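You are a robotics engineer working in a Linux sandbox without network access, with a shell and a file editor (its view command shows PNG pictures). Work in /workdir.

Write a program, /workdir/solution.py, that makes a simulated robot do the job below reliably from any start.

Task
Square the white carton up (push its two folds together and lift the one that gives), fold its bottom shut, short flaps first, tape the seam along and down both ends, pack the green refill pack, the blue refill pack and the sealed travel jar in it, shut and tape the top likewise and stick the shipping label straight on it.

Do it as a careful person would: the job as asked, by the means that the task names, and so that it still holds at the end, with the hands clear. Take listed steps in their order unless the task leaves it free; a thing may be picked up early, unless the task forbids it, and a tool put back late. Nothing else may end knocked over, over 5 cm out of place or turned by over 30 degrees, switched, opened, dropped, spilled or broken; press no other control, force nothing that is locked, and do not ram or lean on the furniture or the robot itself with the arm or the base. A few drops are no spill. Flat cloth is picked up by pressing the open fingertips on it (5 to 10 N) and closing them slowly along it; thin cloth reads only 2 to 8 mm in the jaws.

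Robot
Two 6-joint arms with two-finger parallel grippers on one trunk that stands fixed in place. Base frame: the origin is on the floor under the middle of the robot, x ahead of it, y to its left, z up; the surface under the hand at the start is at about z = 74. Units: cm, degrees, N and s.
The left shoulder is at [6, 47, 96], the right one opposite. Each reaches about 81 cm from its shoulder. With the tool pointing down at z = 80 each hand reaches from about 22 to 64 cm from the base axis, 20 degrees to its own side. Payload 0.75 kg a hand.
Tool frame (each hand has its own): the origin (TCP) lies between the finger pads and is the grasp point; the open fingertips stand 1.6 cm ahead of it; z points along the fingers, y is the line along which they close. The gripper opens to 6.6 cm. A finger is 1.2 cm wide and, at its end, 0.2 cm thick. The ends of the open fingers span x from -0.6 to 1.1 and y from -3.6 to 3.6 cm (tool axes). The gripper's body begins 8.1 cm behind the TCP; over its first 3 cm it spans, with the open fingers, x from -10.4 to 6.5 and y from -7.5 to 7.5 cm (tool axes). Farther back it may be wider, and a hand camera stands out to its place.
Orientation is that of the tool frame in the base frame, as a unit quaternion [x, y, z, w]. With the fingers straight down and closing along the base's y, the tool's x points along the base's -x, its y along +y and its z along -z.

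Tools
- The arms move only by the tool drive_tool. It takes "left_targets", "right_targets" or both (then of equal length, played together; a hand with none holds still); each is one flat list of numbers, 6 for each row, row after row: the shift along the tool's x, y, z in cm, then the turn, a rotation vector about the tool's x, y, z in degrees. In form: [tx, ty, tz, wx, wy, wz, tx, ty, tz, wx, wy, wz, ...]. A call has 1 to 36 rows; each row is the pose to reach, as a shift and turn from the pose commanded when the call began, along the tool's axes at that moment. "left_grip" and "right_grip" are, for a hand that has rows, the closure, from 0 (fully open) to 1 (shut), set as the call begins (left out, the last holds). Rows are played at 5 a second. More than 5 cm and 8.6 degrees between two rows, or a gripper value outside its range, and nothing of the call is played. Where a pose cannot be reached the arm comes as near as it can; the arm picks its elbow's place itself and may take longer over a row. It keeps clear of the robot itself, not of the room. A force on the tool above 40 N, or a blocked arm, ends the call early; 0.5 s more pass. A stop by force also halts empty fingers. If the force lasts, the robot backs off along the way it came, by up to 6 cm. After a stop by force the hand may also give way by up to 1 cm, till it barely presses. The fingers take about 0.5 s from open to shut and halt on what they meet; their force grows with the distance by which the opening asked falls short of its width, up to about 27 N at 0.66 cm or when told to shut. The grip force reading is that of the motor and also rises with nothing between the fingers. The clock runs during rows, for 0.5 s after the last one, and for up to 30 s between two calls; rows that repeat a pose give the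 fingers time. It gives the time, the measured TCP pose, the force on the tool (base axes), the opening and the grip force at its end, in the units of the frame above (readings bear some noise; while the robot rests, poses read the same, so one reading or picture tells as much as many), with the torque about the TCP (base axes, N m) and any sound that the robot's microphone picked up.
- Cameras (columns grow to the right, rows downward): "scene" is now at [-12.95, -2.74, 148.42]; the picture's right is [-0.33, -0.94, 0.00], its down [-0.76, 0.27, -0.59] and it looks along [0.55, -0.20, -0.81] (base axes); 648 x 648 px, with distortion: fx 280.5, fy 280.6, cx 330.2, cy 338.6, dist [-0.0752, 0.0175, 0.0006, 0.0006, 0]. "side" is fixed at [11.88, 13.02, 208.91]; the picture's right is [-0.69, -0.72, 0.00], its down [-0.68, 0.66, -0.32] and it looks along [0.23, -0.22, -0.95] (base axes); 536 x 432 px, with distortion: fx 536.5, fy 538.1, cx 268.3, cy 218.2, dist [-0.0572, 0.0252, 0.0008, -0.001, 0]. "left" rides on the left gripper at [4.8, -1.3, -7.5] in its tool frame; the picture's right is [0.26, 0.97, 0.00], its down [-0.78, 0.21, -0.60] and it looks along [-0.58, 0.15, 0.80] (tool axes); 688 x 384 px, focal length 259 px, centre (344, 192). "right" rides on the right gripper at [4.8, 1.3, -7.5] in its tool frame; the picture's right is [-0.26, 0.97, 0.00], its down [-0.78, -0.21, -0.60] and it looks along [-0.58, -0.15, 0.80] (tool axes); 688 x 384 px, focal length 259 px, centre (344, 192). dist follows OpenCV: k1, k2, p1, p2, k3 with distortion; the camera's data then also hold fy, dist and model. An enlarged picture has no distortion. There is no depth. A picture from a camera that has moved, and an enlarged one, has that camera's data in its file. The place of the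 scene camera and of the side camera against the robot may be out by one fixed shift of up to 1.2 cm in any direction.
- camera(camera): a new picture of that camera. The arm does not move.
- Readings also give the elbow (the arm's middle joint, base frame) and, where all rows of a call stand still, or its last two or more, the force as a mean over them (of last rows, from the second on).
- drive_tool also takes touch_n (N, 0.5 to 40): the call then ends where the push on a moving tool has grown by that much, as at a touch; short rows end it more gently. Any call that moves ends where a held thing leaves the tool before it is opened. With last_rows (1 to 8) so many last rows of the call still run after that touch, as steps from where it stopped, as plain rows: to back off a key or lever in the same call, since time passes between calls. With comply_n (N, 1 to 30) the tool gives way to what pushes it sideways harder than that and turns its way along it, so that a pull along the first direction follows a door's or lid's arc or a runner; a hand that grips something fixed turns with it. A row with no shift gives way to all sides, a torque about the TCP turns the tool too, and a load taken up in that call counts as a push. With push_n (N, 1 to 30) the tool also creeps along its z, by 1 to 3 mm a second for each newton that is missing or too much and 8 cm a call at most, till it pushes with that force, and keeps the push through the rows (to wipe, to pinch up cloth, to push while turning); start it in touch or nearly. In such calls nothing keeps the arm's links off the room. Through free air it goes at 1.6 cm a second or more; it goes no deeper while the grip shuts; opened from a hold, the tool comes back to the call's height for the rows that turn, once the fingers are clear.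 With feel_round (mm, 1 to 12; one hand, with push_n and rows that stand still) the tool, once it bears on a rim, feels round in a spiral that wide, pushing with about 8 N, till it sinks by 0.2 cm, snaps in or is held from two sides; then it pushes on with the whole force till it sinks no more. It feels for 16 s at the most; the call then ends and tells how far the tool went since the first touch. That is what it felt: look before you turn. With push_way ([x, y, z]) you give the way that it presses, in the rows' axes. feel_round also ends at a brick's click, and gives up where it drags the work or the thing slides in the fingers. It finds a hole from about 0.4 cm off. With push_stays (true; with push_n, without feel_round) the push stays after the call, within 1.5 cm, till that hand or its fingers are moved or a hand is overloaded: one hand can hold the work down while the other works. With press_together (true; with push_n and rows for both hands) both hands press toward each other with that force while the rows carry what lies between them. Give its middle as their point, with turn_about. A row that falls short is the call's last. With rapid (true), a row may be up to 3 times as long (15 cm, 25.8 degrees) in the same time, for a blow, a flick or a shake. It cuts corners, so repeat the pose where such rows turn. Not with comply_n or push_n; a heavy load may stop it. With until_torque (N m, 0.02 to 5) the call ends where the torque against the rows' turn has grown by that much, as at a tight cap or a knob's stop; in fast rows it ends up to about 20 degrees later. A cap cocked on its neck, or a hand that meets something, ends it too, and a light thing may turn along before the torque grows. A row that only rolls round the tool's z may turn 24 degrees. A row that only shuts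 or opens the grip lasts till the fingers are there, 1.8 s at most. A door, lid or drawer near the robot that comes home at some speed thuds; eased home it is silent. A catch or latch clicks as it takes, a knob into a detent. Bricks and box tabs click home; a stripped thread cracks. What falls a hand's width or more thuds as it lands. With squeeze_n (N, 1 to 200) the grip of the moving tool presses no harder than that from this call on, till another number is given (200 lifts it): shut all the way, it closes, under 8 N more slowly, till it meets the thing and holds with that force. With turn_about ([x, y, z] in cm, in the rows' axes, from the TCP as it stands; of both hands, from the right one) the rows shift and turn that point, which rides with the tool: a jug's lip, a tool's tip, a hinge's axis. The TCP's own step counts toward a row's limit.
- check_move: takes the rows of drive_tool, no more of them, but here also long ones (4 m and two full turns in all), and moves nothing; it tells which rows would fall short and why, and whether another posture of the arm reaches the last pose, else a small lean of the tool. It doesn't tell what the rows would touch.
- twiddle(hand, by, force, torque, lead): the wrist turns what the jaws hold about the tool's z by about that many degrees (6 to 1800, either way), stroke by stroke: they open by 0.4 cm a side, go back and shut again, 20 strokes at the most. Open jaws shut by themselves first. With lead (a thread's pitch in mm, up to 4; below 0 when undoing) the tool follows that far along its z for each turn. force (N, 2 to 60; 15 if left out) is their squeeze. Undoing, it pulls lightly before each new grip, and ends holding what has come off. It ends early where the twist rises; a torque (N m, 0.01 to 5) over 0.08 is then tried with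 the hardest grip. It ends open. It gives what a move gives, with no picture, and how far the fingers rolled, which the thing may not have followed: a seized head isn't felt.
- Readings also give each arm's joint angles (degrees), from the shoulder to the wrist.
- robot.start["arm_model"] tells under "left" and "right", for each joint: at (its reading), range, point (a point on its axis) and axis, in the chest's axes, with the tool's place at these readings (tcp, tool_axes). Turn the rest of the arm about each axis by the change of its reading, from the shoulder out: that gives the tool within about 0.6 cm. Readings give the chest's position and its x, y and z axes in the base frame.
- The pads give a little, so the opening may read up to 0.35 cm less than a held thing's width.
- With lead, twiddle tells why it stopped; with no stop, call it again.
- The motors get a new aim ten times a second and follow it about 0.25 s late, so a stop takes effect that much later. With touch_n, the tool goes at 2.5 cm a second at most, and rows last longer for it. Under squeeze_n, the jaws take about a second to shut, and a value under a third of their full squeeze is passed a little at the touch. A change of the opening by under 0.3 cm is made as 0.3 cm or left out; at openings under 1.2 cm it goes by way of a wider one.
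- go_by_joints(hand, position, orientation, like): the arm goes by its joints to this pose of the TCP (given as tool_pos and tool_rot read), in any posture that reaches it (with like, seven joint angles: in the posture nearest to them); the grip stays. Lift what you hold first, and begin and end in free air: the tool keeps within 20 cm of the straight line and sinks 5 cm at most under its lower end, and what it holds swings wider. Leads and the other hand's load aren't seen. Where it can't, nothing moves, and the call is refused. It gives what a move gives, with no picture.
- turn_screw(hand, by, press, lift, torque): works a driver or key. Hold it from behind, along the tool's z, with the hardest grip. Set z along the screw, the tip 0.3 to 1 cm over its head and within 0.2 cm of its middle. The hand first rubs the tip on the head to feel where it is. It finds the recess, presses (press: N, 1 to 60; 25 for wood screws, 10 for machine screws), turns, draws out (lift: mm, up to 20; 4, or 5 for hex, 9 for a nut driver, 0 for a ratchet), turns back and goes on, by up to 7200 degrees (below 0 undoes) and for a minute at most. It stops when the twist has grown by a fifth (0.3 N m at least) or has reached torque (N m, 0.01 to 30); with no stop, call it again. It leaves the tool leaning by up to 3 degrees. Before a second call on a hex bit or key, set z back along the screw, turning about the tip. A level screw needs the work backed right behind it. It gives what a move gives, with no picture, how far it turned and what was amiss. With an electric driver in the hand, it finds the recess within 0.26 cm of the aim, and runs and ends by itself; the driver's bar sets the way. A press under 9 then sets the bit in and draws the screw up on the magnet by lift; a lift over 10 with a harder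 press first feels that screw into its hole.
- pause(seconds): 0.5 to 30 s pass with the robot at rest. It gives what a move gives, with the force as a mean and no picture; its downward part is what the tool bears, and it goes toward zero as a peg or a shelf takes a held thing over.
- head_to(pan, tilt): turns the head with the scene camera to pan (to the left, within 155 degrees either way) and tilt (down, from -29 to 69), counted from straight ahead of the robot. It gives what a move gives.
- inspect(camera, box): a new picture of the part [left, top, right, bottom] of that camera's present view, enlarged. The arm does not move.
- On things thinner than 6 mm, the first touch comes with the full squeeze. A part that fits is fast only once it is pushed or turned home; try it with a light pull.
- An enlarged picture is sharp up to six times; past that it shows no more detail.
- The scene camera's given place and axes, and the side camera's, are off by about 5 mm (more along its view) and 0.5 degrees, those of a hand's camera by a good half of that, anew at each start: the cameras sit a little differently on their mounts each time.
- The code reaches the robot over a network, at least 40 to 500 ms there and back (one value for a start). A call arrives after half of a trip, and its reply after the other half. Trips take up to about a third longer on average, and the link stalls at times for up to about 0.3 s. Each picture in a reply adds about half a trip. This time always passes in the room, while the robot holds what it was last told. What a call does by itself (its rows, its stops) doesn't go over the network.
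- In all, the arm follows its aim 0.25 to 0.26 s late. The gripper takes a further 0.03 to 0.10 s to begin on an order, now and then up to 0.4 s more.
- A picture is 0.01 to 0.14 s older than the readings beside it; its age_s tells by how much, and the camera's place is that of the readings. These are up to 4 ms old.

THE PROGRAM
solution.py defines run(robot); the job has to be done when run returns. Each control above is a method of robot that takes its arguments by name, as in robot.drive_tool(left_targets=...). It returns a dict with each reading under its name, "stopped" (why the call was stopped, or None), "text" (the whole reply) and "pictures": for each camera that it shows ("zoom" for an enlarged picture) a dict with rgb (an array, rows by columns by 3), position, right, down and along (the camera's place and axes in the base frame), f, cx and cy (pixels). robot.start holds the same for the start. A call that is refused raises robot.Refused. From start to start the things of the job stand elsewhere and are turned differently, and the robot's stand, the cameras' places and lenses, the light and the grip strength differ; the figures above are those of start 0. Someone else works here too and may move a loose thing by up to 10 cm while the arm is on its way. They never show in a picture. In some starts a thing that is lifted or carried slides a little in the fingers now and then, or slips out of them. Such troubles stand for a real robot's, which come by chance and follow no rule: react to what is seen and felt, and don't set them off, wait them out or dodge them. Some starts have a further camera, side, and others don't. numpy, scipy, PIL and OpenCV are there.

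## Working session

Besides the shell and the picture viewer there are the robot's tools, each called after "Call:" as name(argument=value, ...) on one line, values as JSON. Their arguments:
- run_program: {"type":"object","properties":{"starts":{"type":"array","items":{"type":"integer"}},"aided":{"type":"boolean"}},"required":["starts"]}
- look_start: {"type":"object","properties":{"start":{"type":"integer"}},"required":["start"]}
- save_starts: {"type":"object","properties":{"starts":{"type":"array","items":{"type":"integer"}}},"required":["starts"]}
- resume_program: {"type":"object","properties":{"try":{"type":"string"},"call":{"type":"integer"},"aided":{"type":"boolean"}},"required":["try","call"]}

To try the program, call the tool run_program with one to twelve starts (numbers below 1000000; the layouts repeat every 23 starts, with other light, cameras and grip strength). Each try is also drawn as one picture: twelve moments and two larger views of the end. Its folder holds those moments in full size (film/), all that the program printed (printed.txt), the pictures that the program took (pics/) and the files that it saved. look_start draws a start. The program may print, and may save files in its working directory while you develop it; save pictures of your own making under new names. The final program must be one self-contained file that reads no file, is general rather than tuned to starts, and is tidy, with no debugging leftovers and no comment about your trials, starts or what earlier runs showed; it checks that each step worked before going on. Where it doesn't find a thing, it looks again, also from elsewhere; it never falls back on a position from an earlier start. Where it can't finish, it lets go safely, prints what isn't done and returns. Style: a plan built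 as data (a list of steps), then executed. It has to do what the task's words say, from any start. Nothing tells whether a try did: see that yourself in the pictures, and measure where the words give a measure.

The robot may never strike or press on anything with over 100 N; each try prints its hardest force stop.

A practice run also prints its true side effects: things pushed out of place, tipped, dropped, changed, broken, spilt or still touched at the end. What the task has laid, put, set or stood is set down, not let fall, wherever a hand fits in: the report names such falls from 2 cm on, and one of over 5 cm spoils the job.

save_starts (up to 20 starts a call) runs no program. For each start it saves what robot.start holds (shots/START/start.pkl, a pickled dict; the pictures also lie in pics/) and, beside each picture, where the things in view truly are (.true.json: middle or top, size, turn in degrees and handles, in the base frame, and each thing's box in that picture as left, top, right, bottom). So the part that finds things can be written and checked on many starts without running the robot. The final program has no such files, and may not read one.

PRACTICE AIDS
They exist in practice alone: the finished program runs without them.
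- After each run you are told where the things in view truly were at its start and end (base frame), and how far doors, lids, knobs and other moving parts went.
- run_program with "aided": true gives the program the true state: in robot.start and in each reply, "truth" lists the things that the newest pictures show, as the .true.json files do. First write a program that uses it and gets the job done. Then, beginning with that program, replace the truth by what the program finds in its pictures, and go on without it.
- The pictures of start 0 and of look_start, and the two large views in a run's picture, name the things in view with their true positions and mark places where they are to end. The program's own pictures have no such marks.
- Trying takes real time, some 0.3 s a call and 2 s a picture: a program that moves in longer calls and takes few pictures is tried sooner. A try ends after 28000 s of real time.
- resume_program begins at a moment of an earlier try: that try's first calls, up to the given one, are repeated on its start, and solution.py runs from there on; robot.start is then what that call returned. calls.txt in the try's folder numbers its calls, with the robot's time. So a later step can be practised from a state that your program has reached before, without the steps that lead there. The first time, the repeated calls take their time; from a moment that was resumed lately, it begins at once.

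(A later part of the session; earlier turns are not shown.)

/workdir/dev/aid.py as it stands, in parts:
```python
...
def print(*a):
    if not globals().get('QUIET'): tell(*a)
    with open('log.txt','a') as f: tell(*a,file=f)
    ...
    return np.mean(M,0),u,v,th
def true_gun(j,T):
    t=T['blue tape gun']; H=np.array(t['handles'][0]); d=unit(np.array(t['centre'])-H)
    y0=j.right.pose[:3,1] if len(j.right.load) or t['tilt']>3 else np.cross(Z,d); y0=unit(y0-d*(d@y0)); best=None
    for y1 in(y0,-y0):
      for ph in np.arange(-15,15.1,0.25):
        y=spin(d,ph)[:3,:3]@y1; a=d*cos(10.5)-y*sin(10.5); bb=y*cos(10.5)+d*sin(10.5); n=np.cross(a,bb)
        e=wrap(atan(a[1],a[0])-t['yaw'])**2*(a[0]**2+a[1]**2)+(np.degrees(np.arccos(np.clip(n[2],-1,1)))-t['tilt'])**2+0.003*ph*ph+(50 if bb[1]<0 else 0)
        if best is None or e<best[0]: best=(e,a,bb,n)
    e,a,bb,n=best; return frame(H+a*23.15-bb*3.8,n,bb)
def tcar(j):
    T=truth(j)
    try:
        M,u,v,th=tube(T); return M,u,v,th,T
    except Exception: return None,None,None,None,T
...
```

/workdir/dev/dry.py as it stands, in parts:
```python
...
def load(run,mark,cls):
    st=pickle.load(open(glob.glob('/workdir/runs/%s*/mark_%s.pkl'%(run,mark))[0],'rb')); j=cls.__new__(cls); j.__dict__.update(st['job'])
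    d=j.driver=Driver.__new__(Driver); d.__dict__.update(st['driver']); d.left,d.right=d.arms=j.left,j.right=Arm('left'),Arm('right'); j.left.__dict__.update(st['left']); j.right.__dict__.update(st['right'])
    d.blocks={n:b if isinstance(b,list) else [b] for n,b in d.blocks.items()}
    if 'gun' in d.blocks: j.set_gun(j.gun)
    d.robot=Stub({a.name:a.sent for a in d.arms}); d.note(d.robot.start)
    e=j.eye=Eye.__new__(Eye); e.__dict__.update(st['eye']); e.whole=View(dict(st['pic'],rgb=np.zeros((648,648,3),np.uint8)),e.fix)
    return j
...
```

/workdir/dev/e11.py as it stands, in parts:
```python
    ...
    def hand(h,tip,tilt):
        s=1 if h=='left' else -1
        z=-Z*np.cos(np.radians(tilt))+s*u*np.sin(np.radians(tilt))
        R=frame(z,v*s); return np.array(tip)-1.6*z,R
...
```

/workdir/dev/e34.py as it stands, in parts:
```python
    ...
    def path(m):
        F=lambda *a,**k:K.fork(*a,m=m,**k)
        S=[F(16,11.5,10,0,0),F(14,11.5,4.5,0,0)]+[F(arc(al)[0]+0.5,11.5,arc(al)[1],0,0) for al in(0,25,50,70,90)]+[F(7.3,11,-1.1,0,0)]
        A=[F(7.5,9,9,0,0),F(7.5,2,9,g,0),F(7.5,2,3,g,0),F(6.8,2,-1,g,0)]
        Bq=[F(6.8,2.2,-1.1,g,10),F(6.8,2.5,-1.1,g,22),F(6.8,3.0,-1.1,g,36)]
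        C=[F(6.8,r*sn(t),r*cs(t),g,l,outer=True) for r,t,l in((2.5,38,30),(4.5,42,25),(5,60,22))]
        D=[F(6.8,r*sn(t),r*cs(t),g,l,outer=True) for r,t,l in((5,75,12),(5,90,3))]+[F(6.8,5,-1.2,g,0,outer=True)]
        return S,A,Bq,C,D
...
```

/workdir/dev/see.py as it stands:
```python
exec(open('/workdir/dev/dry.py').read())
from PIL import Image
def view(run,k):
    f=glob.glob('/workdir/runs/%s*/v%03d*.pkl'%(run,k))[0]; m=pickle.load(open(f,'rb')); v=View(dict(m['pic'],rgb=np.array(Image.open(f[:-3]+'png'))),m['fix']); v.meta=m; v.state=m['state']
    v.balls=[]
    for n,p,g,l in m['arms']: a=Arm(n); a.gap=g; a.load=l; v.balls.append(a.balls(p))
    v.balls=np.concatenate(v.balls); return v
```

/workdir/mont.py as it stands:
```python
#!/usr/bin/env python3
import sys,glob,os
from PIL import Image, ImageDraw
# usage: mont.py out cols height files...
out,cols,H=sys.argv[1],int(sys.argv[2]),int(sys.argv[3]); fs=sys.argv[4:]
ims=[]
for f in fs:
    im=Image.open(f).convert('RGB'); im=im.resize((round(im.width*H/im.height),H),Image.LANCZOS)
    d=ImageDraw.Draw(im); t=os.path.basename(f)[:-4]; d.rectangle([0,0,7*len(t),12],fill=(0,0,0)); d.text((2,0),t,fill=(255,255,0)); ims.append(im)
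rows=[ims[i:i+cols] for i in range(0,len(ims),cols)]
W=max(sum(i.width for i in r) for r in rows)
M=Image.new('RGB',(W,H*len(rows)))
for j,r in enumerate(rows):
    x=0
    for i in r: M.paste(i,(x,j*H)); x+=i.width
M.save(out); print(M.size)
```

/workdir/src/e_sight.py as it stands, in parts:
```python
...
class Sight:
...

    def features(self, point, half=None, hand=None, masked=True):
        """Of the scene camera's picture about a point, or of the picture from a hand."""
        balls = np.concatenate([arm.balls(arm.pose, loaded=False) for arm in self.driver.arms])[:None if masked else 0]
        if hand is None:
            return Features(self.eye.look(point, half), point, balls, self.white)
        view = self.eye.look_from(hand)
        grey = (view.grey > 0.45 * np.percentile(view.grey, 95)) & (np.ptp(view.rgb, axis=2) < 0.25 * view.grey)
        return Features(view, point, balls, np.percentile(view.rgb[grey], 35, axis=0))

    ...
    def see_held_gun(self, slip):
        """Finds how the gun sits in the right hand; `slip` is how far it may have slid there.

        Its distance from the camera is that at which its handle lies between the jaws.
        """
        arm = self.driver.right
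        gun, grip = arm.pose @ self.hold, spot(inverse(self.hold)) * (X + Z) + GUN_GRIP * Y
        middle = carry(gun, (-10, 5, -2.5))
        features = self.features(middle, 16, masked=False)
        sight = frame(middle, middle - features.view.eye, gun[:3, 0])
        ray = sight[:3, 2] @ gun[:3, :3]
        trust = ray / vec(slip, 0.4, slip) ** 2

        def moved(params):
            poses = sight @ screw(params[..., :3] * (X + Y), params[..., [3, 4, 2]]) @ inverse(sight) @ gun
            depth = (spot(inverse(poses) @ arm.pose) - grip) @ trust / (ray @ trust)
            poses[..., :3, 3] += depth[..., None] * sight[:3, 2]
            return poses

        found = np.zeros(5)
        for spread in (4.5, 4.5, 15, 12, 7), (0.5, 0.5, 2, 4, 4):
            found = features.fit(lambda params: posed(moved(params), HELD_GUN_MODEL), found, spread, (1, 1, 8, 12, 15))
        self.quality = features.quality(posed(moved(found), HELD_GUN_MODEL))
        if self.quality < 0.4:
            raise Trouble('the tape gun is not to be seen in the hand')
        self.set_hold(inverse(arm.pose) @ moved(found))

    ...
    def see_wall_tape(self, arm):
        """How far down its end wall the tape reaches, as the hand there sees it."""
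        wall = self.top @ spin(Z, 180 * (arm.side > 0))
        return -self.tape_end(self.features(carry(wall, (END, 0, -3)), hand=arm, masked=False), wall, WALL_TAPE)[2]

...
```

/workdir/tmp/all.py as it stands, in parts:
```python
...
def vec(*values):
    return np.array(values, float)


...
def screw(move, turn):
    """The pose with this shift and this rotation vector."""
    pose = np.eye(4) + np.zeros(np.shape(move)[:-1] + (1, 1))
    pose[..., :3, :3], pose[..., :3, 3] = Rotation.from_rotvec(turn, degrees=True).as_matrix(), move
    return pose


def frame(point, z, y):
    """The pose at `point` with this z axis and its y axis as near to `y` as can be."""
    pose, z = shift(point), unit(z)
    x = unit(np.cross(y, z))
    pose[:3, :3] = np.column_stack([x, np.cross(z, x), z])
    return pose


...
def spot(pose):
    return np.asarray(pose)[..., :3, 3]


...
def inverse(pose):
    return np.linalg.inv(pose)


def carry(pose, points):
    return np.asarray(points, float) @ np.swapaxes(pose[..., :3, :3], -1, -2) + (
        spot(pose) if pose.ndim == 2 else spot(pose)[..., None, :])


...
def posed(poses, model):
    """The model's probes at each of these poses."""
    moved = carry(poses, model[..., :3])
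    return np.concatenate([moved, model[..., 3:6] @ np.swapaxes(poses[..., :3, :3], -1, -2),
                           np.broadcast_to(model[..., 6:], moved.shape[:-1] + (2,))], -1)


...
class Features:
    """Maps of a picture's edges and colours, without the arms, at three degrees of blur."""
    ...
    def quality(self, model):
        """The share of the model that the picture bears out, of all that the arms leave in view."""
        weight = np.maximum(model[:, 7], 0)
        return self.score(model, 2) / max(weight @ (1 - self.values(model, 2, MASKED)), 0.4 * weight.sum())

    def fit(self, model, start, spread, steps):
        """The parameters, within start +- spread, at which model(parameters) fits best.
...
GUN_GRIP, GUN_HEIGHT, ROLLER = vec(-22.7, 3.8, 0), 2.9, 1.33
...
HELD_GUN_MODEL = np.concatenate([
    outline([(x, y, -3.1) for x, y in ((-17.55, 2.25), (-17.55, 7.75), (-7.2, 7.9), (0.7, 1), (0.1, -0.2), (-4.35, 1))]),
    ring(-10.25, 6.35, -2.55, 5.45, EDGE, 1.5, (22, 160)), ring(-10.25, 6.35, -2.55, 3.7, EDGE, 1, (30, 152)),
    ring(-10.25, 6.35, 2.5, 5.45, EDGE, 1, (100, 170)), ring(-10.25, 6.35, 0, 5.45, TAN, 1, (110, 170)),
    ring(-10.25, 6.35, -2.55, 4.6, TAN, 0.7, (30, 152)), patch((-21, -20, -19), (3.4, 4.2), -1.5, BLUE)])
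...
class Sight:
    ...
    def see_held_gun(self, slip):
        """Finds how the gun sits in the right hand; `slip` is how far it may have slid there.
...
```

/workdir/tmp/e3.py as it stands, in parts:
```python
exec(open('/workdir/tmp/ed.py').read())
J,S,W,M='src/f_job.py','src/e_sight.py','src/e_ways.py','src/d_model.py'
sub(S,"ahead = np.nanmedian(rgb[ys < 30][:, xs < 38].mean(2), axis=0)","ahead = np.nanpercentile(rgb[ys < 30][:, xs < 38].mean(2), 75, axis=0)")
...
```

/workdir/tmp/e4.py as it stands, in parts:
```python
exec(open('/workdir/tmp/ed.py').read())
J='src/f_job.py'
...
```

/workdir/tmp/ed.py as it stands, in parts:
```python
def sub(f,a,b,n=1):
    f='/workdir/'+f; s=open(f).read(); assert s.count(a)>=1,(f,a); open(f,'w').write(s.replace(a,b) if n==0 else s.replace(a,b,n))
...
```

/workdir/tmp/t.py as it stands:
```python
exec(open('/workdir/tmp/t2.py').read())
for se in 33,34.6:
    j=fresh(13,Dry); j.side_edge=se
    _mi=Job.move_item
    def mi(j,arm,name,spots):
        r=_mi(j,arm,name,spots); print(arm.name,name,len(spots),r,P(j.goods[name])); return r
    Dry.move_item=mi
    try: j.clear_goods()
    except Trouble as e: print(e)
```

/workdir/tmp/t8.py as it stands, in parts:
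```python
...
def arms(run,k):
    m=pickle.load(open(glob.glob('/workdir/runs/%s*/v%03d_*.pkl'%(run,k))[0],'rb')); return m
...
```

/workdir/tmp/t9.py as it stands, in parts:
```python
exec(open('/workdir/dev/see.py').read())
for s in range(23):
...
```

View /workdir/tmp/m.png

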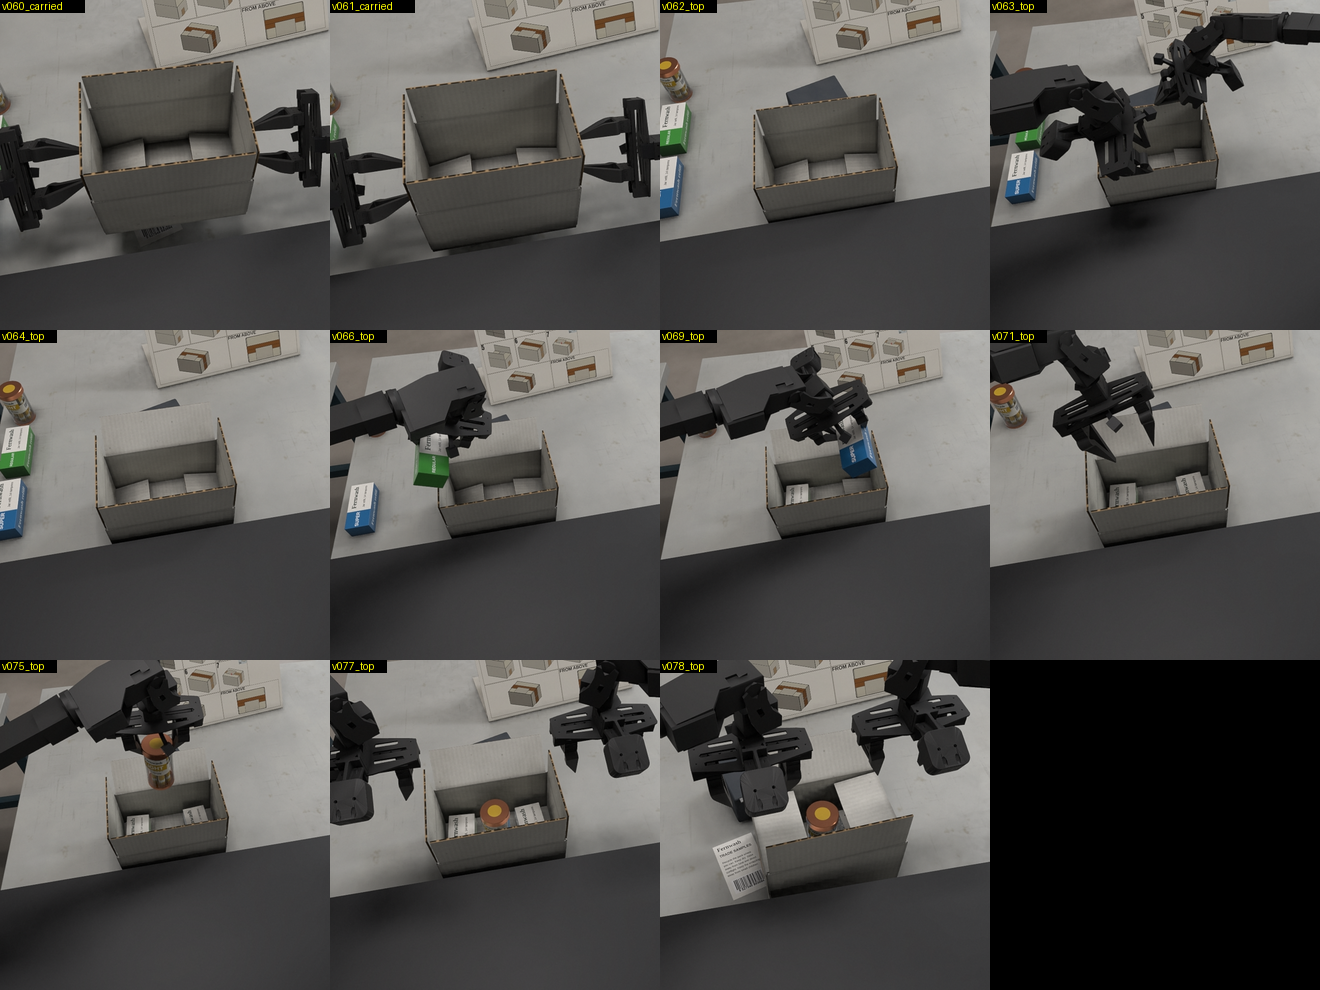

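```bash
cd /workdir && ls runs/154_start1193/ | grep png | head -60 | tr '\n' ' '; python3 mont.py tmp/m.png 4 330 $(ls runs/154_start1193/v0{[012][0-9],5[3-9]}_{top,lying,taped}.png 2>/dev/null | awk 'NR%2==0' | head -16); sed -n 1,34p runs/154_start1193/log.txt | cut -c1-140 | grep -v "hand\|heard"
```

```text
film.png v001_lying.png v002_lying.png v003_hand.png v004_hand.png v005_hand.png v006_hand.png v007_hand.png v008_hand.png v009_hand.png v010_lying.png v011_lying.png v012_lying.png v013_lying.png v014_lying.png v015_lying.png v016_lying.png v017_lying.png v018_top.png v019_top.png v020_top.png v021_top.png v022_top.png v023_top.png v024_hand.png v025_held.png v026_held.png v027_held.png v028_held.png v029_held.png v030_held.png v031_held.png v032_held.png v033_held.png v034_held.png v035_seam.png v036_held.png v037_seam.png v038_held.png v039_seam.png v040_held.png v041_seam.png v042_held.png v043_seam.png v044_held.png v045_seam.png v046_held.png v047_held.png v048_taped.png v049_held.png v050_held.png v051_held.png v052_held.png v053_held.png v054_taped.png v055_seam.png v056_wall.png v057_wall.png v058_taped.png v059_taped.png (1320, 990)
   v1 lying (35.2 -27.8 74.0 y-76) sh 2 q 0.49 
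edge 22.6 39.8 gun (58.3 -69.2 76.9 y-9) label (42.8 -0.2 81.5 y17) ['(25.4 10.6 76.0 y-135)', '(27.9 -3.9 76.0 y-167)', '(38.1 23.2 79.1 y0
   v2 lying (35.1 -27.8 74.0 y-76) sh 2 q 0.51 
edge 22.6 39.6 gun (58.2 -69.1 76.9 y-9) label (42.6 -0.2 81.5 y17) ['(25.3 10.5 76.0 y-135)', '(27.9 -3.9 76.0 y-167)', '(38.0 23.1 79.1 y0
#1 survey done: call 78 t=144 cpu 21 margin 0.0 rss 356
#2 clear_goods done: call 124 t=243 cpu 4 margin 0.0 rss 356
#3 clear_gun done: call 137 t=265 cpu 4 margin 0.1 rss 356
   v10 lying (35.1 -27.8 74.0 y-76) sh 2 q 0.51 true (34.3 -27.7 y-76) z 74.6 sh 2
   v11 lying (35.1 -27.7 74.0 y-76) sh 2 q 0.49 true (34.3 -27.7 y-76) z 74.7 sh 2
   v12 lying (37.8 -26.1 74.0 y-76) sh 2 q 0.63 true (37.3 -26.0 y-77) z 74.7 sh 2
   v13 lying (37.8 -26.1 74.0 y-76) sh 2 q 0.63 true (37.3 -26.0 y-77) z 74.7 sh 2
   v14 lying (38.1 -27.5 74.0 y-76) sh 38 q 0.72 true (37.7 -27.3 y-77) z 78.8 sh 36
   v15 lying (37.6 -26.2 74.0 y-76) sh 86 q 0.69 true (37.2 -26.1 y-76) z 81.8 sh 86
#4 square_up done: call 172 t=359 cpu 8 margin -0.0 rss 356
   v16 lying (37.6 -26.2 74.0 y-76) sh 86 q 0.67 true (37.2 -26.1 y-76) z 81.8 sh 86
   v17 lying (37.6 -26.1 74.0 y-76) sh 86 q 0.64 true (37.2 -26.1 y-76) z 81.8 sh 86
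   v18 top (29.0 -11.6 93.7 y-91) sh 85 [ 1. -0. -0. -0.] q 0.51 true (28.6 -11.6 y-91) z 93.6 tilt 0 sh 85 bbf=-1 fbf=0 lbf=0 rbf=0
#5 stand_up done: call 183 t=387 cpu 5 margin 0.8 rss 357
   v19 top (29.0 -11.6 93.7 y-91) sh 86 [ 6. -0. -0. -0.] q 0.54 true (28.6 -11.6 y-91) z 93.6 tilt 0 sh 85 bbf=-1 fbf=0 lbf=0 rbf=0
   v20 top (29.4 -12.8 93.7 y-89) sh 90 [ 96. 101.  -2.  -0.] q 0.53 true (29.0 -12.8 y-89) z 93.6 tilt 0 sh 89 bbf=-1 fbf=0 lbf=100 rbf=104
#6 fold_short_flaps done: call 195 t=424 cpu 4 margin 0.8 rss 357
   v21 top (28.7 -12.9 93.7 y-90) sh 90 [ 96. 101.   1.  94.] q 0.55 true (28.2 -12.9 y-89) z 93.6 tilt 0 sh 88 bbf=90 fbf=1 lbf=100 rbf=104
   v22 top (28.6 -13.2 93.7 y-91) sh 90 [ 96. 101.  49.  94.] q 0.44 true (28.2 -13.1 y-89) z 93.6 tilt 0 sh 90 bbf=91 fbf=48 lbf=101 rbf=10
   v23 top (28.5 -13.3 93.7 y-90) sh 90 [ 96. 101.  88.  94.] q 0.59 true (28.1 -13.1 y-90) z 93.6 tilt 0 sh 90 bbf=91 fbf=88 lbf=106 rbf=11
#7 shut_long_flaps done: call 214 t=477 cpu 4 margin 0.8 rss 357
   v25 held q 0.80 err [ 0.   0.4 -0.1] grip [-23.3   3.8  -0.2] pitch 20 off 0.0 0.5 | roller [20.1  2.9  4. ] lean 34 tilt 5.0 yaw 2.6
```

View /workdir/tmp/m.png

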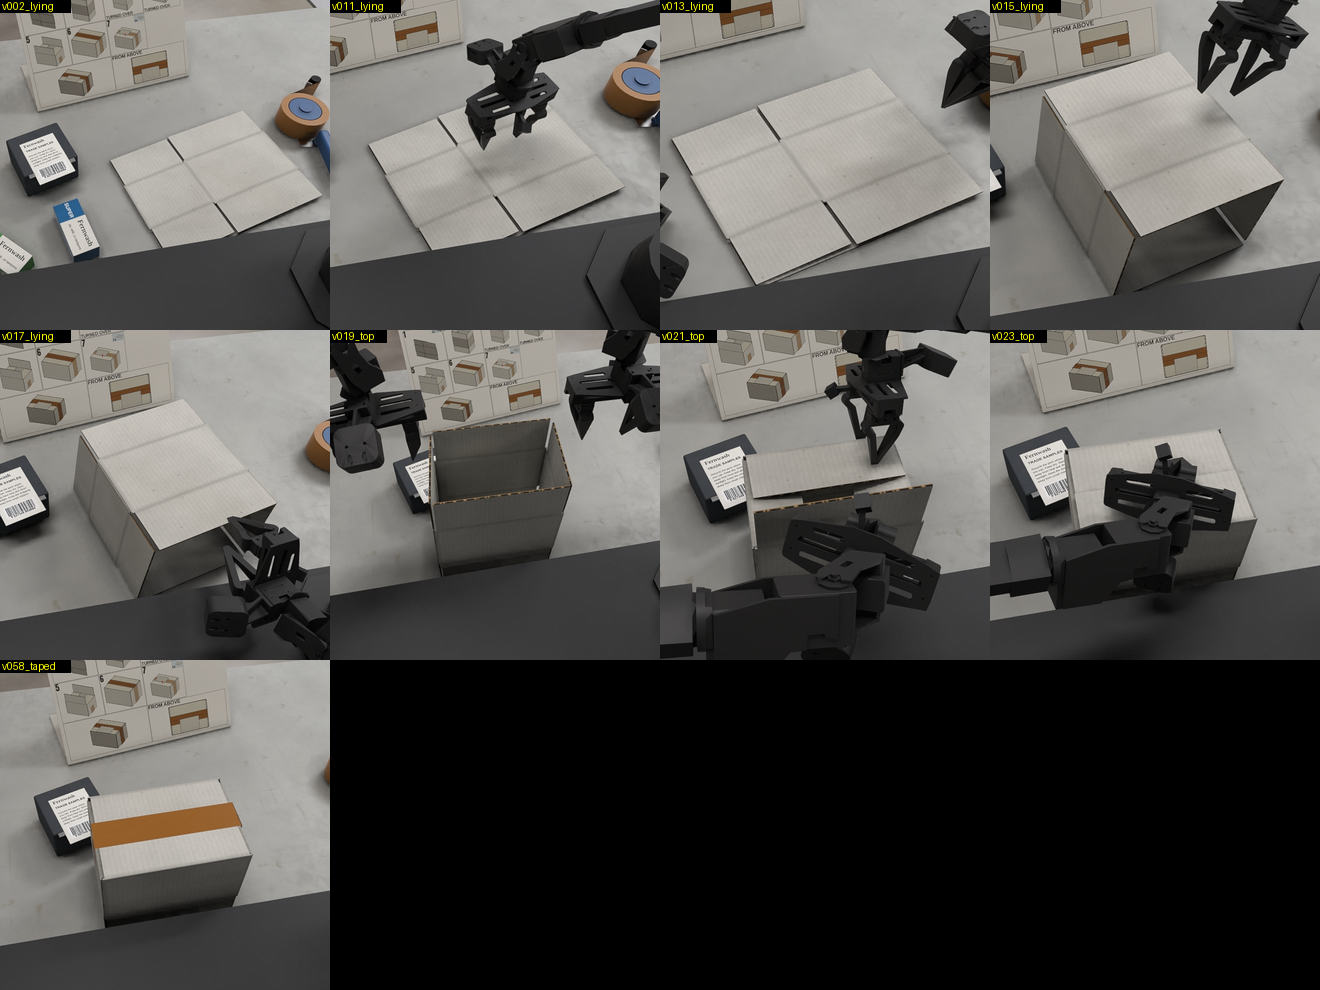

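```bash
cd /workdir && cp -r src tmp/src_2350 && cat > tmp/e1.py <<'EOF'
exec(open('/workdir/tmp/ed.py').read())
sub('src/e_sight.py','''    def features(self, point, half=None, hand=None, masked=True):
        """Of the scene camera's picture about a point, or of the picture from a hand."""
        balls = np.concatenate([arm.balls(arm.pose, loaded=False) for arm in self.driver.arms])[:None if masked else 0]
''','''    def features(self, point, half=None, hand=None, shown=None):
        """Of the scene camera's picture about a point, or of the picture from a hand; only a `shown` arm is not masked."""
        balls = np.concatenate([arm.balls(arm.pose, loaded=False) for arm in self.driver.arms if arm is not shown])
''')
sub('src/e_sight.py',"self.features(middle, 16, masked=False)","self.features(middle, 16, shown=arm)")
sub('src/e_sight.py',"hand=arm, masked=False)","hand=arm, shown=arm)")
EOF
python3 tmp/e1.py; cat dry.sh; sed -n 1,60p dev/dry.py
```

```text
#!/bin/bash
export OMP_NUM_THREADS=1 OPENBLAS_NUM_THREADS=1; python3 ${1:-tmp/t.py} 0 > tmp/o0 2>&1 & python3 ${1:-tmp/t.py} 1 > tmp/o1 2>&1; wait
if grep -q Traceback tmp/o0 tmp/o1; then grep -A30 Traceback tmp/o0 tmp/o1 -h | grep -v '\^\^' | tail -12 | cut -c1-200; fi; cat tmp/o0 tmp/o1 | grep '^ \?[0-9]' | sort -n | cut -c1-${2:-200}
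import glob,pickle,sys,time,traceback
src=''.join(open(f).read() for f in sorted(glob.glob('/workdir/src/[a-f]*.py'))); exec(compile(src,'/workdir/tmp/all.py','exec')); open('/workdir/tmp/all.py','w').write(src)
exec(open('/workdir/dev/draw.py').read())
np.set_printoptions(precision=1,suppress=True,linewidth=170)
def P(T): return '(%.1f %.1f %.1f y%.0f)'%(*spot(T),heading(T))
class Stub:
    def __init__(s,poses):
        s.p=dict(poses); s.w={'left':6.6,'right':6.6}; s.t=0; s.hold={'left':0,'right':0}; s.start=s.reply(); s.n=0
    def reply(s):
        r=dict(stopped=None,text='heard: rip',time=s.t)
        for h,p in s.p.items():
            r[h+'_tool_pos']=spot(p); r[h+'_tool_rot']=Rotation.from_matrix(p[:3,:3]).as_quat(); r[h+'_width']=s.w[h]; r[h+'_contact_force']=[0,0,0]; r[h+'_joint angles']=[0]*7
        return r
    def drive_tool(s,**k):
        s.n+=1
        for h in s.p:
            if h+'_targets' in k:
                rows=np.reshape(k[h+'_targets'],(-1,6)); T=[np.eye(4)]+[screw(r[:3],r[3:]) for r in rows]
                assert len(rows)<=36
                assert max(strides(a,b,5,8.6) for a,b in zip(T,T[1:]))<=1,'row too long'
                s.p[h]=s.p[h]@T[-1]; n=len(rows)
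            if h+'_grip' in k: s.w[h]=max(6.6*(1-k[h+'_grip']),s.hold[h])
        s.t+=n*.2+.7; return s.reply()
    def go_by_joints(s,**k): return s.reply()
    def pause(s,**k): return s.reply()
def load(run,mark,cls):
    st=pickle.load(open(glob.glob('/workdir/runs/%s*/mark_%s.pkl'%(run,mark))[0],'rb')); j=cls.__new__(cls); j.__dict__.update(st['job'])
    d=j.driver=Driver.__new__(Driver); d.__dict__.update(st['driver']); d.left,d.right=d.arms=j.left,j.right=Arm('left'),Arm('right'); j.left.__dict__.update(st['left']); j.right.__dict__.update(st['right'])
    d.blocks={n:b if isinstance(b,list) else [b] for n,b in d.blocks.items()}
    if 'gun' in d.blocks: j.set_gun(j.gun)
    d.robot=Stub({a.name:a.sent for a in d.arms}); d.note(d.robot.start)
    e=j.eye=Eye.__new__(Eye); e.__dict__.update(st['eye']); e.whole=View(dict(st['pic'],rgb=np.zeros((648,648,3),np.uint8)),e.fix)
    return j
class Dry(Job):
    def see_item(j,*a): return False
    def see_item_from(j,*a): return True
    def see_gun(j,*a): j.set_gun(j.gun)
    def see_gun_from(j,*a): return True
    def release_gun(j,p): j.driver.robot.hold['right']=0; Job.release_gun(j,p)
    def shot(j,*a): pass
    def say(j,*a): pass
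    def see_packed(j,name,end): return level(7*end,1.5,-9,90)
    def see_held_gun(j,*a): pass
    def grip_gun(j):
        j.driver.robot.hold['right']=2.2; Job.grip_gun(j)
    def see_lying(j,spread=None,give=0):
        j.set_lying(j.flat,j.shear); return False
    def see_standing(j,*a,**k): j.quality=1; j.set_standing(j.top); return False
    def see_taped(j,*a,**k): j.flaps=np.full(4,90.); j.set_standing(j.top); return False
    def see_label(j): return False
    def see_carried(j,a): j.quality=1; return a
    def see_seam(j): return spot(inverse(j.top)@j.right.pose@j.hold)[0]+(9 if not len(j.right.load) else 0) if len(j.right.load) else 12
    def see_wall_tape(j,a): return 5
    def see_held_label(j,l): j.quality=1; return l
    def features(j,*a,**k): return None
    def locate(j,f,m,p,s): return p,0
    def find(j,n,m,p,*a): return p
    def say_label(j,*a): pass
    def note_(j,*a): pass
    def open_folds(j,h):
```

```bash
cd /workdir && cat > tmp/h1.py <<'EOF'
exec(open('/workdir/dev/see.py').read())
import re,os
aid=open('/workdir/dev/aid.py').read(); exec(aid[aid.index('def true_gun'):aid.index('def tcar')])
part=int(sys.argv[1]); runs=sorted(glob.glob('/workdir/runs/154_start*'))[part::2]
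class J(Sight):
    def __init__(s): pass
    def features(s,point,half=None,hand=None,shown=None):
        balls=np.concatenate([a.balls(a.P,loaded=False) for a in s.driver.arms if a is not shown])[:None if s.mask else 0]
        return Features(s.v,point,balls,s.white)
class A(Arm):
    pose=property(lambda s:s.P)
class D: pass
for r in runs:
    ks=[int(os.path.basename(f)[1:4]) for f in sorted(glob.glob(r+'/v*_held.pkl'))]
    for k0,k in zip(ks,ks[1:]):
        v=view(os.path.basename(r),k); T=v.meta['truth']
        if not T or 'blue tape gun' not in T: continue
        j=J(); j.driver=D(); j.driver.arms=[]
        for n,p,g,l in v.meta['arms']:
            a=A(n); a.P=p; a.gap=g; a.load=l; j.driver.arms.append(a)
        j.driver.left,j.driver.right=j.left,j.right=j.driver.arms; j.v=v; j.white=v.state['white']; top=v.state['top']
        G=true_gun(j,T); g=spot(inverse(top)@G)
        if g[0]>-9 or g[2]>0 or top[2,3]>88: continue
        h0=pickle.load(open(glob.glob(r+'/v%03d_held.pkl'%k0)[0],'rb'))['state']['hold']
        out=[]
        for j.mask in 0,1:
            j.hold=h0
            try: j.see_held_gun(0.4)
            except Trouble: pass
            out+=[j.quality,*((spot(j.right.pose@j.hold)-spot(G))@top[:3,:3])]
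        print(r[-4:],k,'z %.1f'%g[2],'| q %.2f %4.1f %4.1f %4.1f | q %.2f %4.1f %4.1f %4.1f'%tuple(out),flush=True)
EOF
time ./dry.sh tmp/h1.py 100 > tmp/h1.out; awk '{d=($8-$14); if (d<0) d=-d; if ($7<0.6 || d>0.35) print}' tmp/h1.out; wc -l tmp/h1.out
```

```text
1176 105 z -6.6 | q 0.72 -0.2  0.2 -0.2 | q 0.67 -0.8  1.4 -0.3
1176 106 z -6.2 | q 0.69 -0.1  0.0 -0.2 | q 0.65 -0.6  1.7 -0.2
1176 133 z -6.8 | q 0.38 -0.1 -0.5 -0.2 | q 0.55 -0.3  2.0 -1.9
1176 143 z -6.3 | q 0.49 -0.1 -0.6 -0.3 | q 0.67  0.3  2.6 -1.4
1176 146 z -3.6 | q 0.67 -0.1 -0.4 -0.2 | q 0.71  0.4  0.4 -0.3
1176 147 z -2.0 | q 0.75 -0.4 -0.3 -0.6 | q 0.79 -1.1  0.4 -0.5
1182 101 z -5.9 | q 0.67 -0.3  0.4 -0.4 | q 0.86  0.1  0.1 -0.3
1182 104 z -1.5 | q 0.79 -0.0  0.3 -0.4 | q 0.79 -0.4  1.2 -0.3
1191 95 z -6.0 | q 0.61 -0.6  2.2 -0.8 | q 0.58  0.1  4.2 -0.8
1191 96 z -6.0 | q 0.58 -0.5  2.5 -1.0 | q 0.51  0.2  8.6 -0.9
1192 121 z -6.8 | q 0.58  0.2 -0.2 -0.1 | q 0.80  0.5  0.3 -0.1
1192 122 z -7.2 | q 0.54  0.2  0.6 -0.1 | q 0.86  0.3 -0.8 -0.0
1193 110 z -6.3 | q 0.42  0.9  2.1 -0.3 | q 0.69  0.8  3.2 -1.4
1193 111 z -6.2 | q 0.55  0.0  0.2 -0.2 | q 0.93 -0.3 -0.5 -0.1
1193 112 z -6.1 | q 0.53  0.0 -0.2 -0.2 | q 0.55 -0.1  5.0 -0.0
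1193 113 z -6.5 | q 0.42  1.6  3.3 -0.2 | q 0.77  0.5  2.0 -1.1
1193 84 z -3.4 | q 0.57  0.2 -0.5 -0.3 | q 0.87 -0.1 -0.6 -0.2
1193 85 z -6.9 | q 0.38  0.2 -0.4 -0.2 | q 0.70  1.1  2.7 -1.0
1193 96 z -6.9 | q 0.39  0.1  0.2 -0.2 | q 0.68  1.1  3.0 -1.2
77 tmp/h1.out
real	0m45.232s
user	1m8.363s
sys	0m10.311s
```

```bash
cd /workdir && cp tmp/src_2350/e_sight.py src/e_sight.py && cat > tmp/h2.py <<'EOF'
exec(open('/workdir/dev/see.py').read())
import re,os
aid=open('/workdir/dev/aid.py').read(); exec(aid[aid.index('def true_gun'):aid.index('def tcar')])
part=int(sys.argv[1]); runs=sorted(glob.glob('/workdir/runs/154_start*'))[part::2]
class A(Arm):
    pose=property(lambda s:s.P)
def fits(v,arm,hold,slip,white):
    gun, grip = arm.pose @ hold, spot(inverse(hold)) * (X + Z) + GUN_GRIP * Y
    middle = carry(gun, (-10, 5, -2.5))
    features = Features(v,middle,np.zeros((0,4)),white)
    sight = frame(middle, middle - features.view.eye, gun[:3, 0])
    ray = sight[:3, 2] @ gun[:3, :3]
    trust = ray / vec(slip, 0.4, slip) ** 2
    def moved(params):
        poses = sight @ screw(params[..., :3] * (X + Y), params[..., [3, 4, 2]]) @ inverse(sight) @ gun
        depth = (spot(inverse(poses) @ arm.pose) - grip) @ trust / (ray @ trust)
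        poses[..., :3, 3] += depth[..., None] * sight[:3, 2]
        return poses
    out=[]
    for spreads in ([(4.5, 4.5, 15, 12, 7), (0.5, 0.5, 2, 4, 4)],[(1,1,3,3,3)],[(1.5,1.5,5,5,4)]):
        found = np.zeros(5)
        for spread in spreads:
            found = features.fit(lambda params: posed(moved(params), HELD_GUN_MODEL), found, spread, (1, 1, 8, 12, 15))
        out.append((features.quality(posed(moved(found), HELD_GUN_MODEL)),moved(found),found))
    return out
res=[]
for r in runs:
    ks=[int(os.path.basename(f)[1:4]) for f in sorted(glob.glob(r+'/v*_held.pkl'))]
    for k0,k in zip(ks,ks[1:]):
        v=view(os.path.basename(r),k); T=v.meta['truth']
        if not T or 'blue tape gun' not in T: continue
        class j: pass
        n,p,g,l=v.meta['arms'][1]; a=j.right=A(n); a.P=p; a.gap=g; a.load=l; top=v.state['top']
        G=true_gun(j,T); g=spot(inverse(top)@G)
        if g[0]>-9 or g[2]>0.5: continue
        h0=pickle.load(open(glob.glob(r+'/v%03d_held.pkl'%k0)[0],'rb'))['state']['hold']
        o=fits(v,a,h0,0.4,v.state['white'])
        res.append((r[-4:],k,g,(spot(p@h0)-spot(G))@top[:3,:3],[(q,(spot(m)-spot(G))@top[:3,:3],f) for q,m,f in o]))
pickle.dump(res,open('/workdir/tmp/h2_%d.pkl'%part,'wb'))
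EOF
time ./dry.sh tmp/h2.py 100; cat > tmp/h3.py <<'EOF'
import pickle,numpy as np
np.set_printoptions(precision=1,suppress=True,linewidth=170)
R=sum([pickle.load(open('/workdir/tmp/h2_%d.pkl'%p,'rb')) for p in(0,1)],[])
print(len(R))
for r,k,g,e0,o in R:
    if max(abs(x[1][1]) for x in o)>1.0 or o[0][0]<0.5: print(r,k,g,'prior',e0,*['| %.2f %s'%(q,e) for q,e,f in o],o[0][2])
EOF
python3 tmp/h3.py
```

```text
146
1176 28 [-11.6  -0.   -5.3] prior [ 2.3 -0.2 -0.2] | 0.87 [-0.2 -0.  -0.2] | 0.55 [ 0.7 -1.1 -0. ] | 0.84 [-0.1 -0.3 -0.2] [-1.4  0.   3.1 -0.1 -5.2]
1176 48 [-11.5   0.2  -5.1] prior [ 2.3 -0.2 -0.2] | 0.86 [-0.4 -0.1 -0.2] | 0.52 [ 0.6 -1.1  0. ] | 0.81 [-0.2 -0.1 -0.4] [-1.4 -0.   3.6 -0.  -5.8]
1176 133 [-13.3   0.4  -6.8] prior [-0.1 -0.5 -0.2] | 0.38 [0.9 3.7 0.1] | 0.39 [ 0.6  0.3 -0.1] | 0.40 [1.7 1.5 0. ] [ 0.2 -1.4 -5.3 10.6 -0.3]
1176 143 [-13.5   0.3  -6.3] prior [-0.3 -0.5 -0.3] | 0.49 [-0.1 -0.6 -0.3] | 0.49 [-0.1 -0.8 -0.3] | 0.50 [-0.1 -0.7 -0.3] [ 0.1  0.   0.3 -0.1  0.9]
1186 117 [-12.    0.2  -5.1] prior [ 3.1 -0.3 -0.1] | 0.86 [ 0.2  0.3 -0.2] | 0.48 [ 1.4 -1.2  0.3] | 0.77 [ 0.6 -0.4  0.1] [-1.6 -0.2  3.3  1.6 -5.7]
1191 31 [-14.7  -1.7  -2.8] prior [ 0.2  1.2 -1. ] | 0.86 [ 0.1  1.1 -0.8] | 0.86 [ 0.1  1.1 -0.7] | 0.86 [ 0.1  1.1 -0.7] [-0.2 -0.2  0.  -0.9 -0.1]
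1191 32 [-13.6  -1.4  -6.1] prior [ 0.2  1.3 -0.7] | 0.80 [ 0.   1.4 -0.7] | 0.81 [ 0.1  1.2 -0.7] | 0.80 [ 0.1  1.3 -0.7] [-0.1 -0.  -0.2  0.1 -0.4]
1191 33 [-12.   -1.3  -4. ] prior [ 2.4  1.1 -0.6] | 0.84 [ 0.1  1.  -0.6] | 0.62 [ 0.7  0.3 -0.3] | 0.83 [ 0.2  0.9 -0.7] [-1.3 -0.   3.2 -0.6 -4.8]
1191 34 [-12.   -0.7  -3.7] prior [ 0.3  1.1 -0.7] | 0.85 [ 0.1  1.2 -0.7] | 0.85 [ 0.1  1.2 -0.7] | 0.84 [ 0.1  1.3 -0.8] [-0.1  0.  -0.   0.3 -0.3]
1191 35 [-12.1  -1.   -3.5] prior [ 0.2  1.2 -0.7] | 0.83 [ 0.3  1.2 -0.7] | 0.83 [ 0.3  1.1 -0.7] | 0.82 [ 0.3  1.1 -0.7] [-0.   0.   0.2  0.1  0.5]
1191 36 [-11.8  -1.3  -1.4] prior [-0.   1.2 -0.8] | 0.85 [-0.   1.3 -0.8] | 0.85 [-0.1  1.2 -0.8] | 0.86 [-0.1  1.2 -0.7] [-0.  -0.   0.4  0.4  0.2]
1191 94 [-14.   -1.5  -2.9] prior [-0.3  1.  -1. ] | 0.75 [-0.3  1.3 -0.8] | 0.75 [-0.2  1.2 -0.8] | 0.74 [-0.3  1.2 -0.8] [-0.1 -0.3 -0.3  0.2 -0.1]
1191 95 [-13.3  -1.2  -6. ] prior [-0.2  1.2 -0.8] | 0.61 [-0.6  2.2 -0.8] | 0.62 [-0.6  2.1 -0.8] | 0.61 [-0.5  1.2 -0.8] [-0.1 -0.3 -1.7  1.8 -2.6]
1191 96 [-13.2  -2.5  -6. ] prior [-0.6  2.3 -0.9] | 0.58 [-0.5  2.5 -1. ] | 0.62 [-0.2  0.9 -0.8] | 0.59 [-0.5  2.2 -0.9] [-0.  -0.   0.3  0.6  0.8]
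1191 97 [-12.   -1.8  -4.7] prior [ 2.2  1.8 -0.9] | 0.67 [-0.2  1.3 -0.7] | 0.47 [ 0.7  1.  -0.4] | 0.69 [-0.1  0.8 -0.7] [-1.3  0.1  3.7 -1.3 -4.9]
1191 99 [-12.   -1.   -2.9] prior [-0.   1.3 -0.5] | 0.76 [ 0.1  1.  -0.6] | 0.76 [ 0.1  1.1 -0.6] | 0.76 [ 0.   1.2 -0.5] [-0.   0.1  0.3 -0.3  1.1]
1193 85 [-13.8   0.6  -6.9] prior [ 0.2 -0.4 -0.2] | 0.38 [ 2.3  2.3 -0.2] | 0.42 [-0.  -0.3 -0.2] | 0.35 [ 0.6 -2.4  0. ] [ 0.6 -1.1 -2.7  8.6  4.8]
1193 96 [-13.7  -0.2  -6.9] prior [ 0.1  0.2 -0.2] | 0.39 [ 2.2  3.6 -1.1] | 0.37 [ 1.   1.2 -0.3] | 0.38 [ 1.7  2.2 -0. ] [ 0.6 -0.7  5.2 14.5  7. ]
1193 110 [-13.7  -0.5  -6.3] prior [ 0.1  0.4 -0.2] | 0.42 [ 0.9  2.1 -0.3] | 0.48 [ 0.   1.3 -0.2] | 0.51 [ 0.2 -0.2 -0.2] [ 0.1 -0.6 -1.1  4.8  1.6]
1193 111 [-14.4  -1.9  -6.2] prior [ 0.8  2.  -0.4] | 0.55 [ 0.   0.2 -0.2] | 0.50 [-0.   1.  -0.3] | 0.55 [ 0.   0.2 -0.2] [-0.2  0.6  1.6 -5.1 -1. ]
1193 113 [-13.5   0.2  -6.5] prior [ 0.  -0.2 -0.2] | 0.42 [ 1.6  3.3 -0.2] | 0.51 [ 0.1  0.4 -0.2] | 0.50 [ 0.2 -0.1 -0.3] [ 0.3 -1.2 -3.7  9.9  2.2]
1179 27 [-12.3   0.4  -5.1] prior [ 3.1 -0.4  0.3] | 0.85 [ 0.3 -0.1  0.2] | 0.52 [ 1.9 -1.1  0.6] | 0.83 [ 0.6 -0.6  0.2] [-1.6 -0.1  3.4  0.5 -5.8]
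1190 28 [-12.1   0.   -5.2] prior [ 3.1 -0.2 -0.1] | 0.82 [ 0.3  0.6 -0.1] | 0.52 [ 1.6 -1.1  0.1] | 0.77 [ 0.6  0.5 -0.3] [-1.4 -0.2  3.1  1.3 -6.5]
1190 29 [-12.   -0.2  -5.6] prior [ 0.4  0.7 -0.1] | 0.83 [0.2 0.9 0. ] | 0.82 [0.1 1.1 0. ] | 0.83 [ 0.1  0.9 -0. ] [-0.1 -0.1 -0.9 -0.1 -1.2]
1192 29 [-12.2   0.4  -4.8] prior [ 2.9 -0.4 -0.1] | 0.84 [ 0.2  0.  -0.1] | 0.54 [ 1.4 -1.4  0.1] | 0.81 [ 0.5 -0.2 -0.2] [-1.4 -0.1  3.1  0.7 -6.4]
1192 94 [-12.3   0.6  -4.6] prior [ 3.1 -0.8 -0.2] | 0.74 [ 0.4 -0.5 -0. ] | 0.47 [ 1.7 -1.3  0.1] | 0.70 [ 0.9 -0.3  0.1] [-1.5 -0.3  2.2 -0.1 -6.1]
1194 92 [-12.1  -0.   -4.1] prior [ 2.9 -0.  -0.2] | 0.87 [ 0.3 -0.2 -0.2] | 0.55 [ 1.2 -1.  -0. ] | 0.84 [ 0.4 -0.1 -0.3] [-1.5 -0.1  4.1 -0.3 -4.7]
real	0m48.949s
user	1m18.241s
sys	0m10.583s
```

```bash
cd /workdir && grep -h "held q 0.[0-6]" runs/15[0-4]_*/log.txt | sed -E 's/ +/ /g; s/grip.*roller/roller/; s/ tilt.*//' | awk '{ $1=""; $2=""; print}' | sort | awk '$2<0.66' | cut -c1-70 | head -50; grep -h "held q" runs/15[0-4]_*/log.txt | wc -l
```

```text
  q 0.38 err [ 0.2 -0.4 -0.2] roller [-13.8 0.6 -6.9] lean 13
  q 0.38 err [-0.1 -0.5 -0.2] roller [-13.3 0.4 -6.8] lean 13
  q 0.39 err [ 0.1 0.2 -0.2] roller [-13.7 -0.2 -6.9] lean 13
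  q 0.42 err [ 0.9 2.1 -0.3] roller [-13.7 -0.5 -6.3] lean 12
  q 0.42 err [ 1.6 3.3 -0.2] roller [-13.5 0.2 -6.5] lean 12
  q 0.49 err [-0.1 -0.6 -0.3] roller [-13.5 0.3 -6.3] lean 12
  q 0.53 err [ 0. -0.2 -0.2] roller [-14. -0.1 -6.1] lean 13
  q 0.54 err [ 0.2 0.6 -0.1] roller [-13.8 0.3 -7.2] lean 12
  q 0.55 err [ 0. 0.2 -0.2] roller [-14.4 -1.9 -6.2] lean 15
  q 0.57 err [ 0.2 -0.5 -0.3] roller [-14.5 -0.9 -3.4] lean 16
  q 0.58 err [ 0.2 -0.2 -0.1] roller [-13.9 -0.2 -6.8] lean 12
  q 0.58 err [-0.5 2.5 -1. ] roller [-13.2 -2.5 -6. ] lean 11
  q 0.59 err [-0.7 0.5 -0.2] roller [-11.7 0.7 -5.1] lean 13
  q 0.60 err [ 0.1 0.1 -0.2] roller [-14.5 -0.9 -3.2] lean 17
  q 0.61 err [ 0.1 -0.2 -0. ] roller [-14.1 -0.4 -6.3] lean 13
  q 0.61 err [-0.6 2.2 -0.8] roller [-13.3 -1.2 -6. ] lean 11
  q 0.63 err [-0.4 -0.5 -0.2] roller [-11.7 0.6 -4.9] lean 13
  q 0.64 err [ 0. -0.3 -0.2] roller [-11.9 -0. -6.1] lean 13
  q 0.65 err [ 0. -0.3 -0.3] roller [-13.7 0.3 -6.9] lean 12
  q 0.65 err [ 0.1 0. -0. ] roller [-14.1 0.3 -5.2] lean 13
  q 0.65 err [-0.1 -0.3 -0.2] roller [-14.2 -0.3 -3.4] lean 17
  q 0.65 err [-0.2 -0.4 -0.3] roller [-14.1 -0.3 -3.4] lean 17
634
```

```bash
cd /workdir && for f in runs/1[45][0-9]_*/log.txt; do grep -m1 "held label" $f | sed -E "s/ +/ /g; s/tilt.*//; s/^ v[0-9]+ held label/${f:5:13}/"; done
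```

```text
142_start1107 q 0.90 (-0.3 0.2 0.0 y0) true [0.7 3. 5.7] yaw 0.0 
142_start1118 q 0.74 (0.9 -0.3 0.0 y2) true [1.3 2.7 6.2] yaw 0.0 
143_start1129 q 0.89 (0.1 0.3 0.0 y1) true [1.2 3.2 6.2] yaw 1.0 
143_start1136 q 0.74 (0.8 -0.2 0.0 y2) true [1.3 2.9 6.3] yaw -1.0 
143_start1137 q 0.87 (-0.0 -0.2 0.0 y-0) true [1. 2.7 6.2] yaw -0.7 
143_start1144 q 0.71 (0.9 -0.0 0.0 y3) true [1.1 3. 6. ] yaw 0.4 
143_start1145 q 0.75 (1.2 -0.2 0.0 y3) true [1.5 2.7 6.5] yaw 0.0 
143_start1149 q 0.73 (0.8 -0.4 0.0 y3) true [1. 2.6 6.2] yaw -1.1 
149_start1154 q 0.75 (1.0 -0.2 0.0 y3) true [1.2 2.5 6.3] yaw -0.6 
149_start1157 q 0.88 (0.2 -0.4 0.0 y-1) true [1.5 2.4 6.3] yaw -1.5 
149_start1160 q 0.79 (0.1 -0.1 0.0 y0) true [1. 2.9 6.2] yaw 0.1 
154_start1176 q 0.92 (-0.0 0.3 0.0 y-0) true [1. 3.1 6.2] yaw 0.9 
154_start1182 q 0.70 (0.7 -0.0 0.0 y3) true [1. 3.1 6. ] yaw 0.9 
154_start1184 q 0.67 (0.8 -0.0 0.0 y6) true [1.1 3. 6.2] yaw 1.4 
154_start1186 q 0.62 (1.2 -0.4 0.0 y3) true [1.2 3.1 5.5] yaw 1.5 
154_start1190 q 0.81 (0.8 0.3 0.0 y4) true [1.1 3.2 6.3] yaw 0.4 
154_start1191 q 0.74 (1.0 -0.1 0.0 y4) true [1.2 2.6 6.5] yaw 0.3 
154_start1192 q 0.87 (0.7 -0.3 0.0 y3) true [1.2 2.6 6.3] yaw -0.5 
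154_start1194 q 0.57 (1.5 -0.6 0.0 y3) true [1. 2.9 6.2] yaw 0.7 
```

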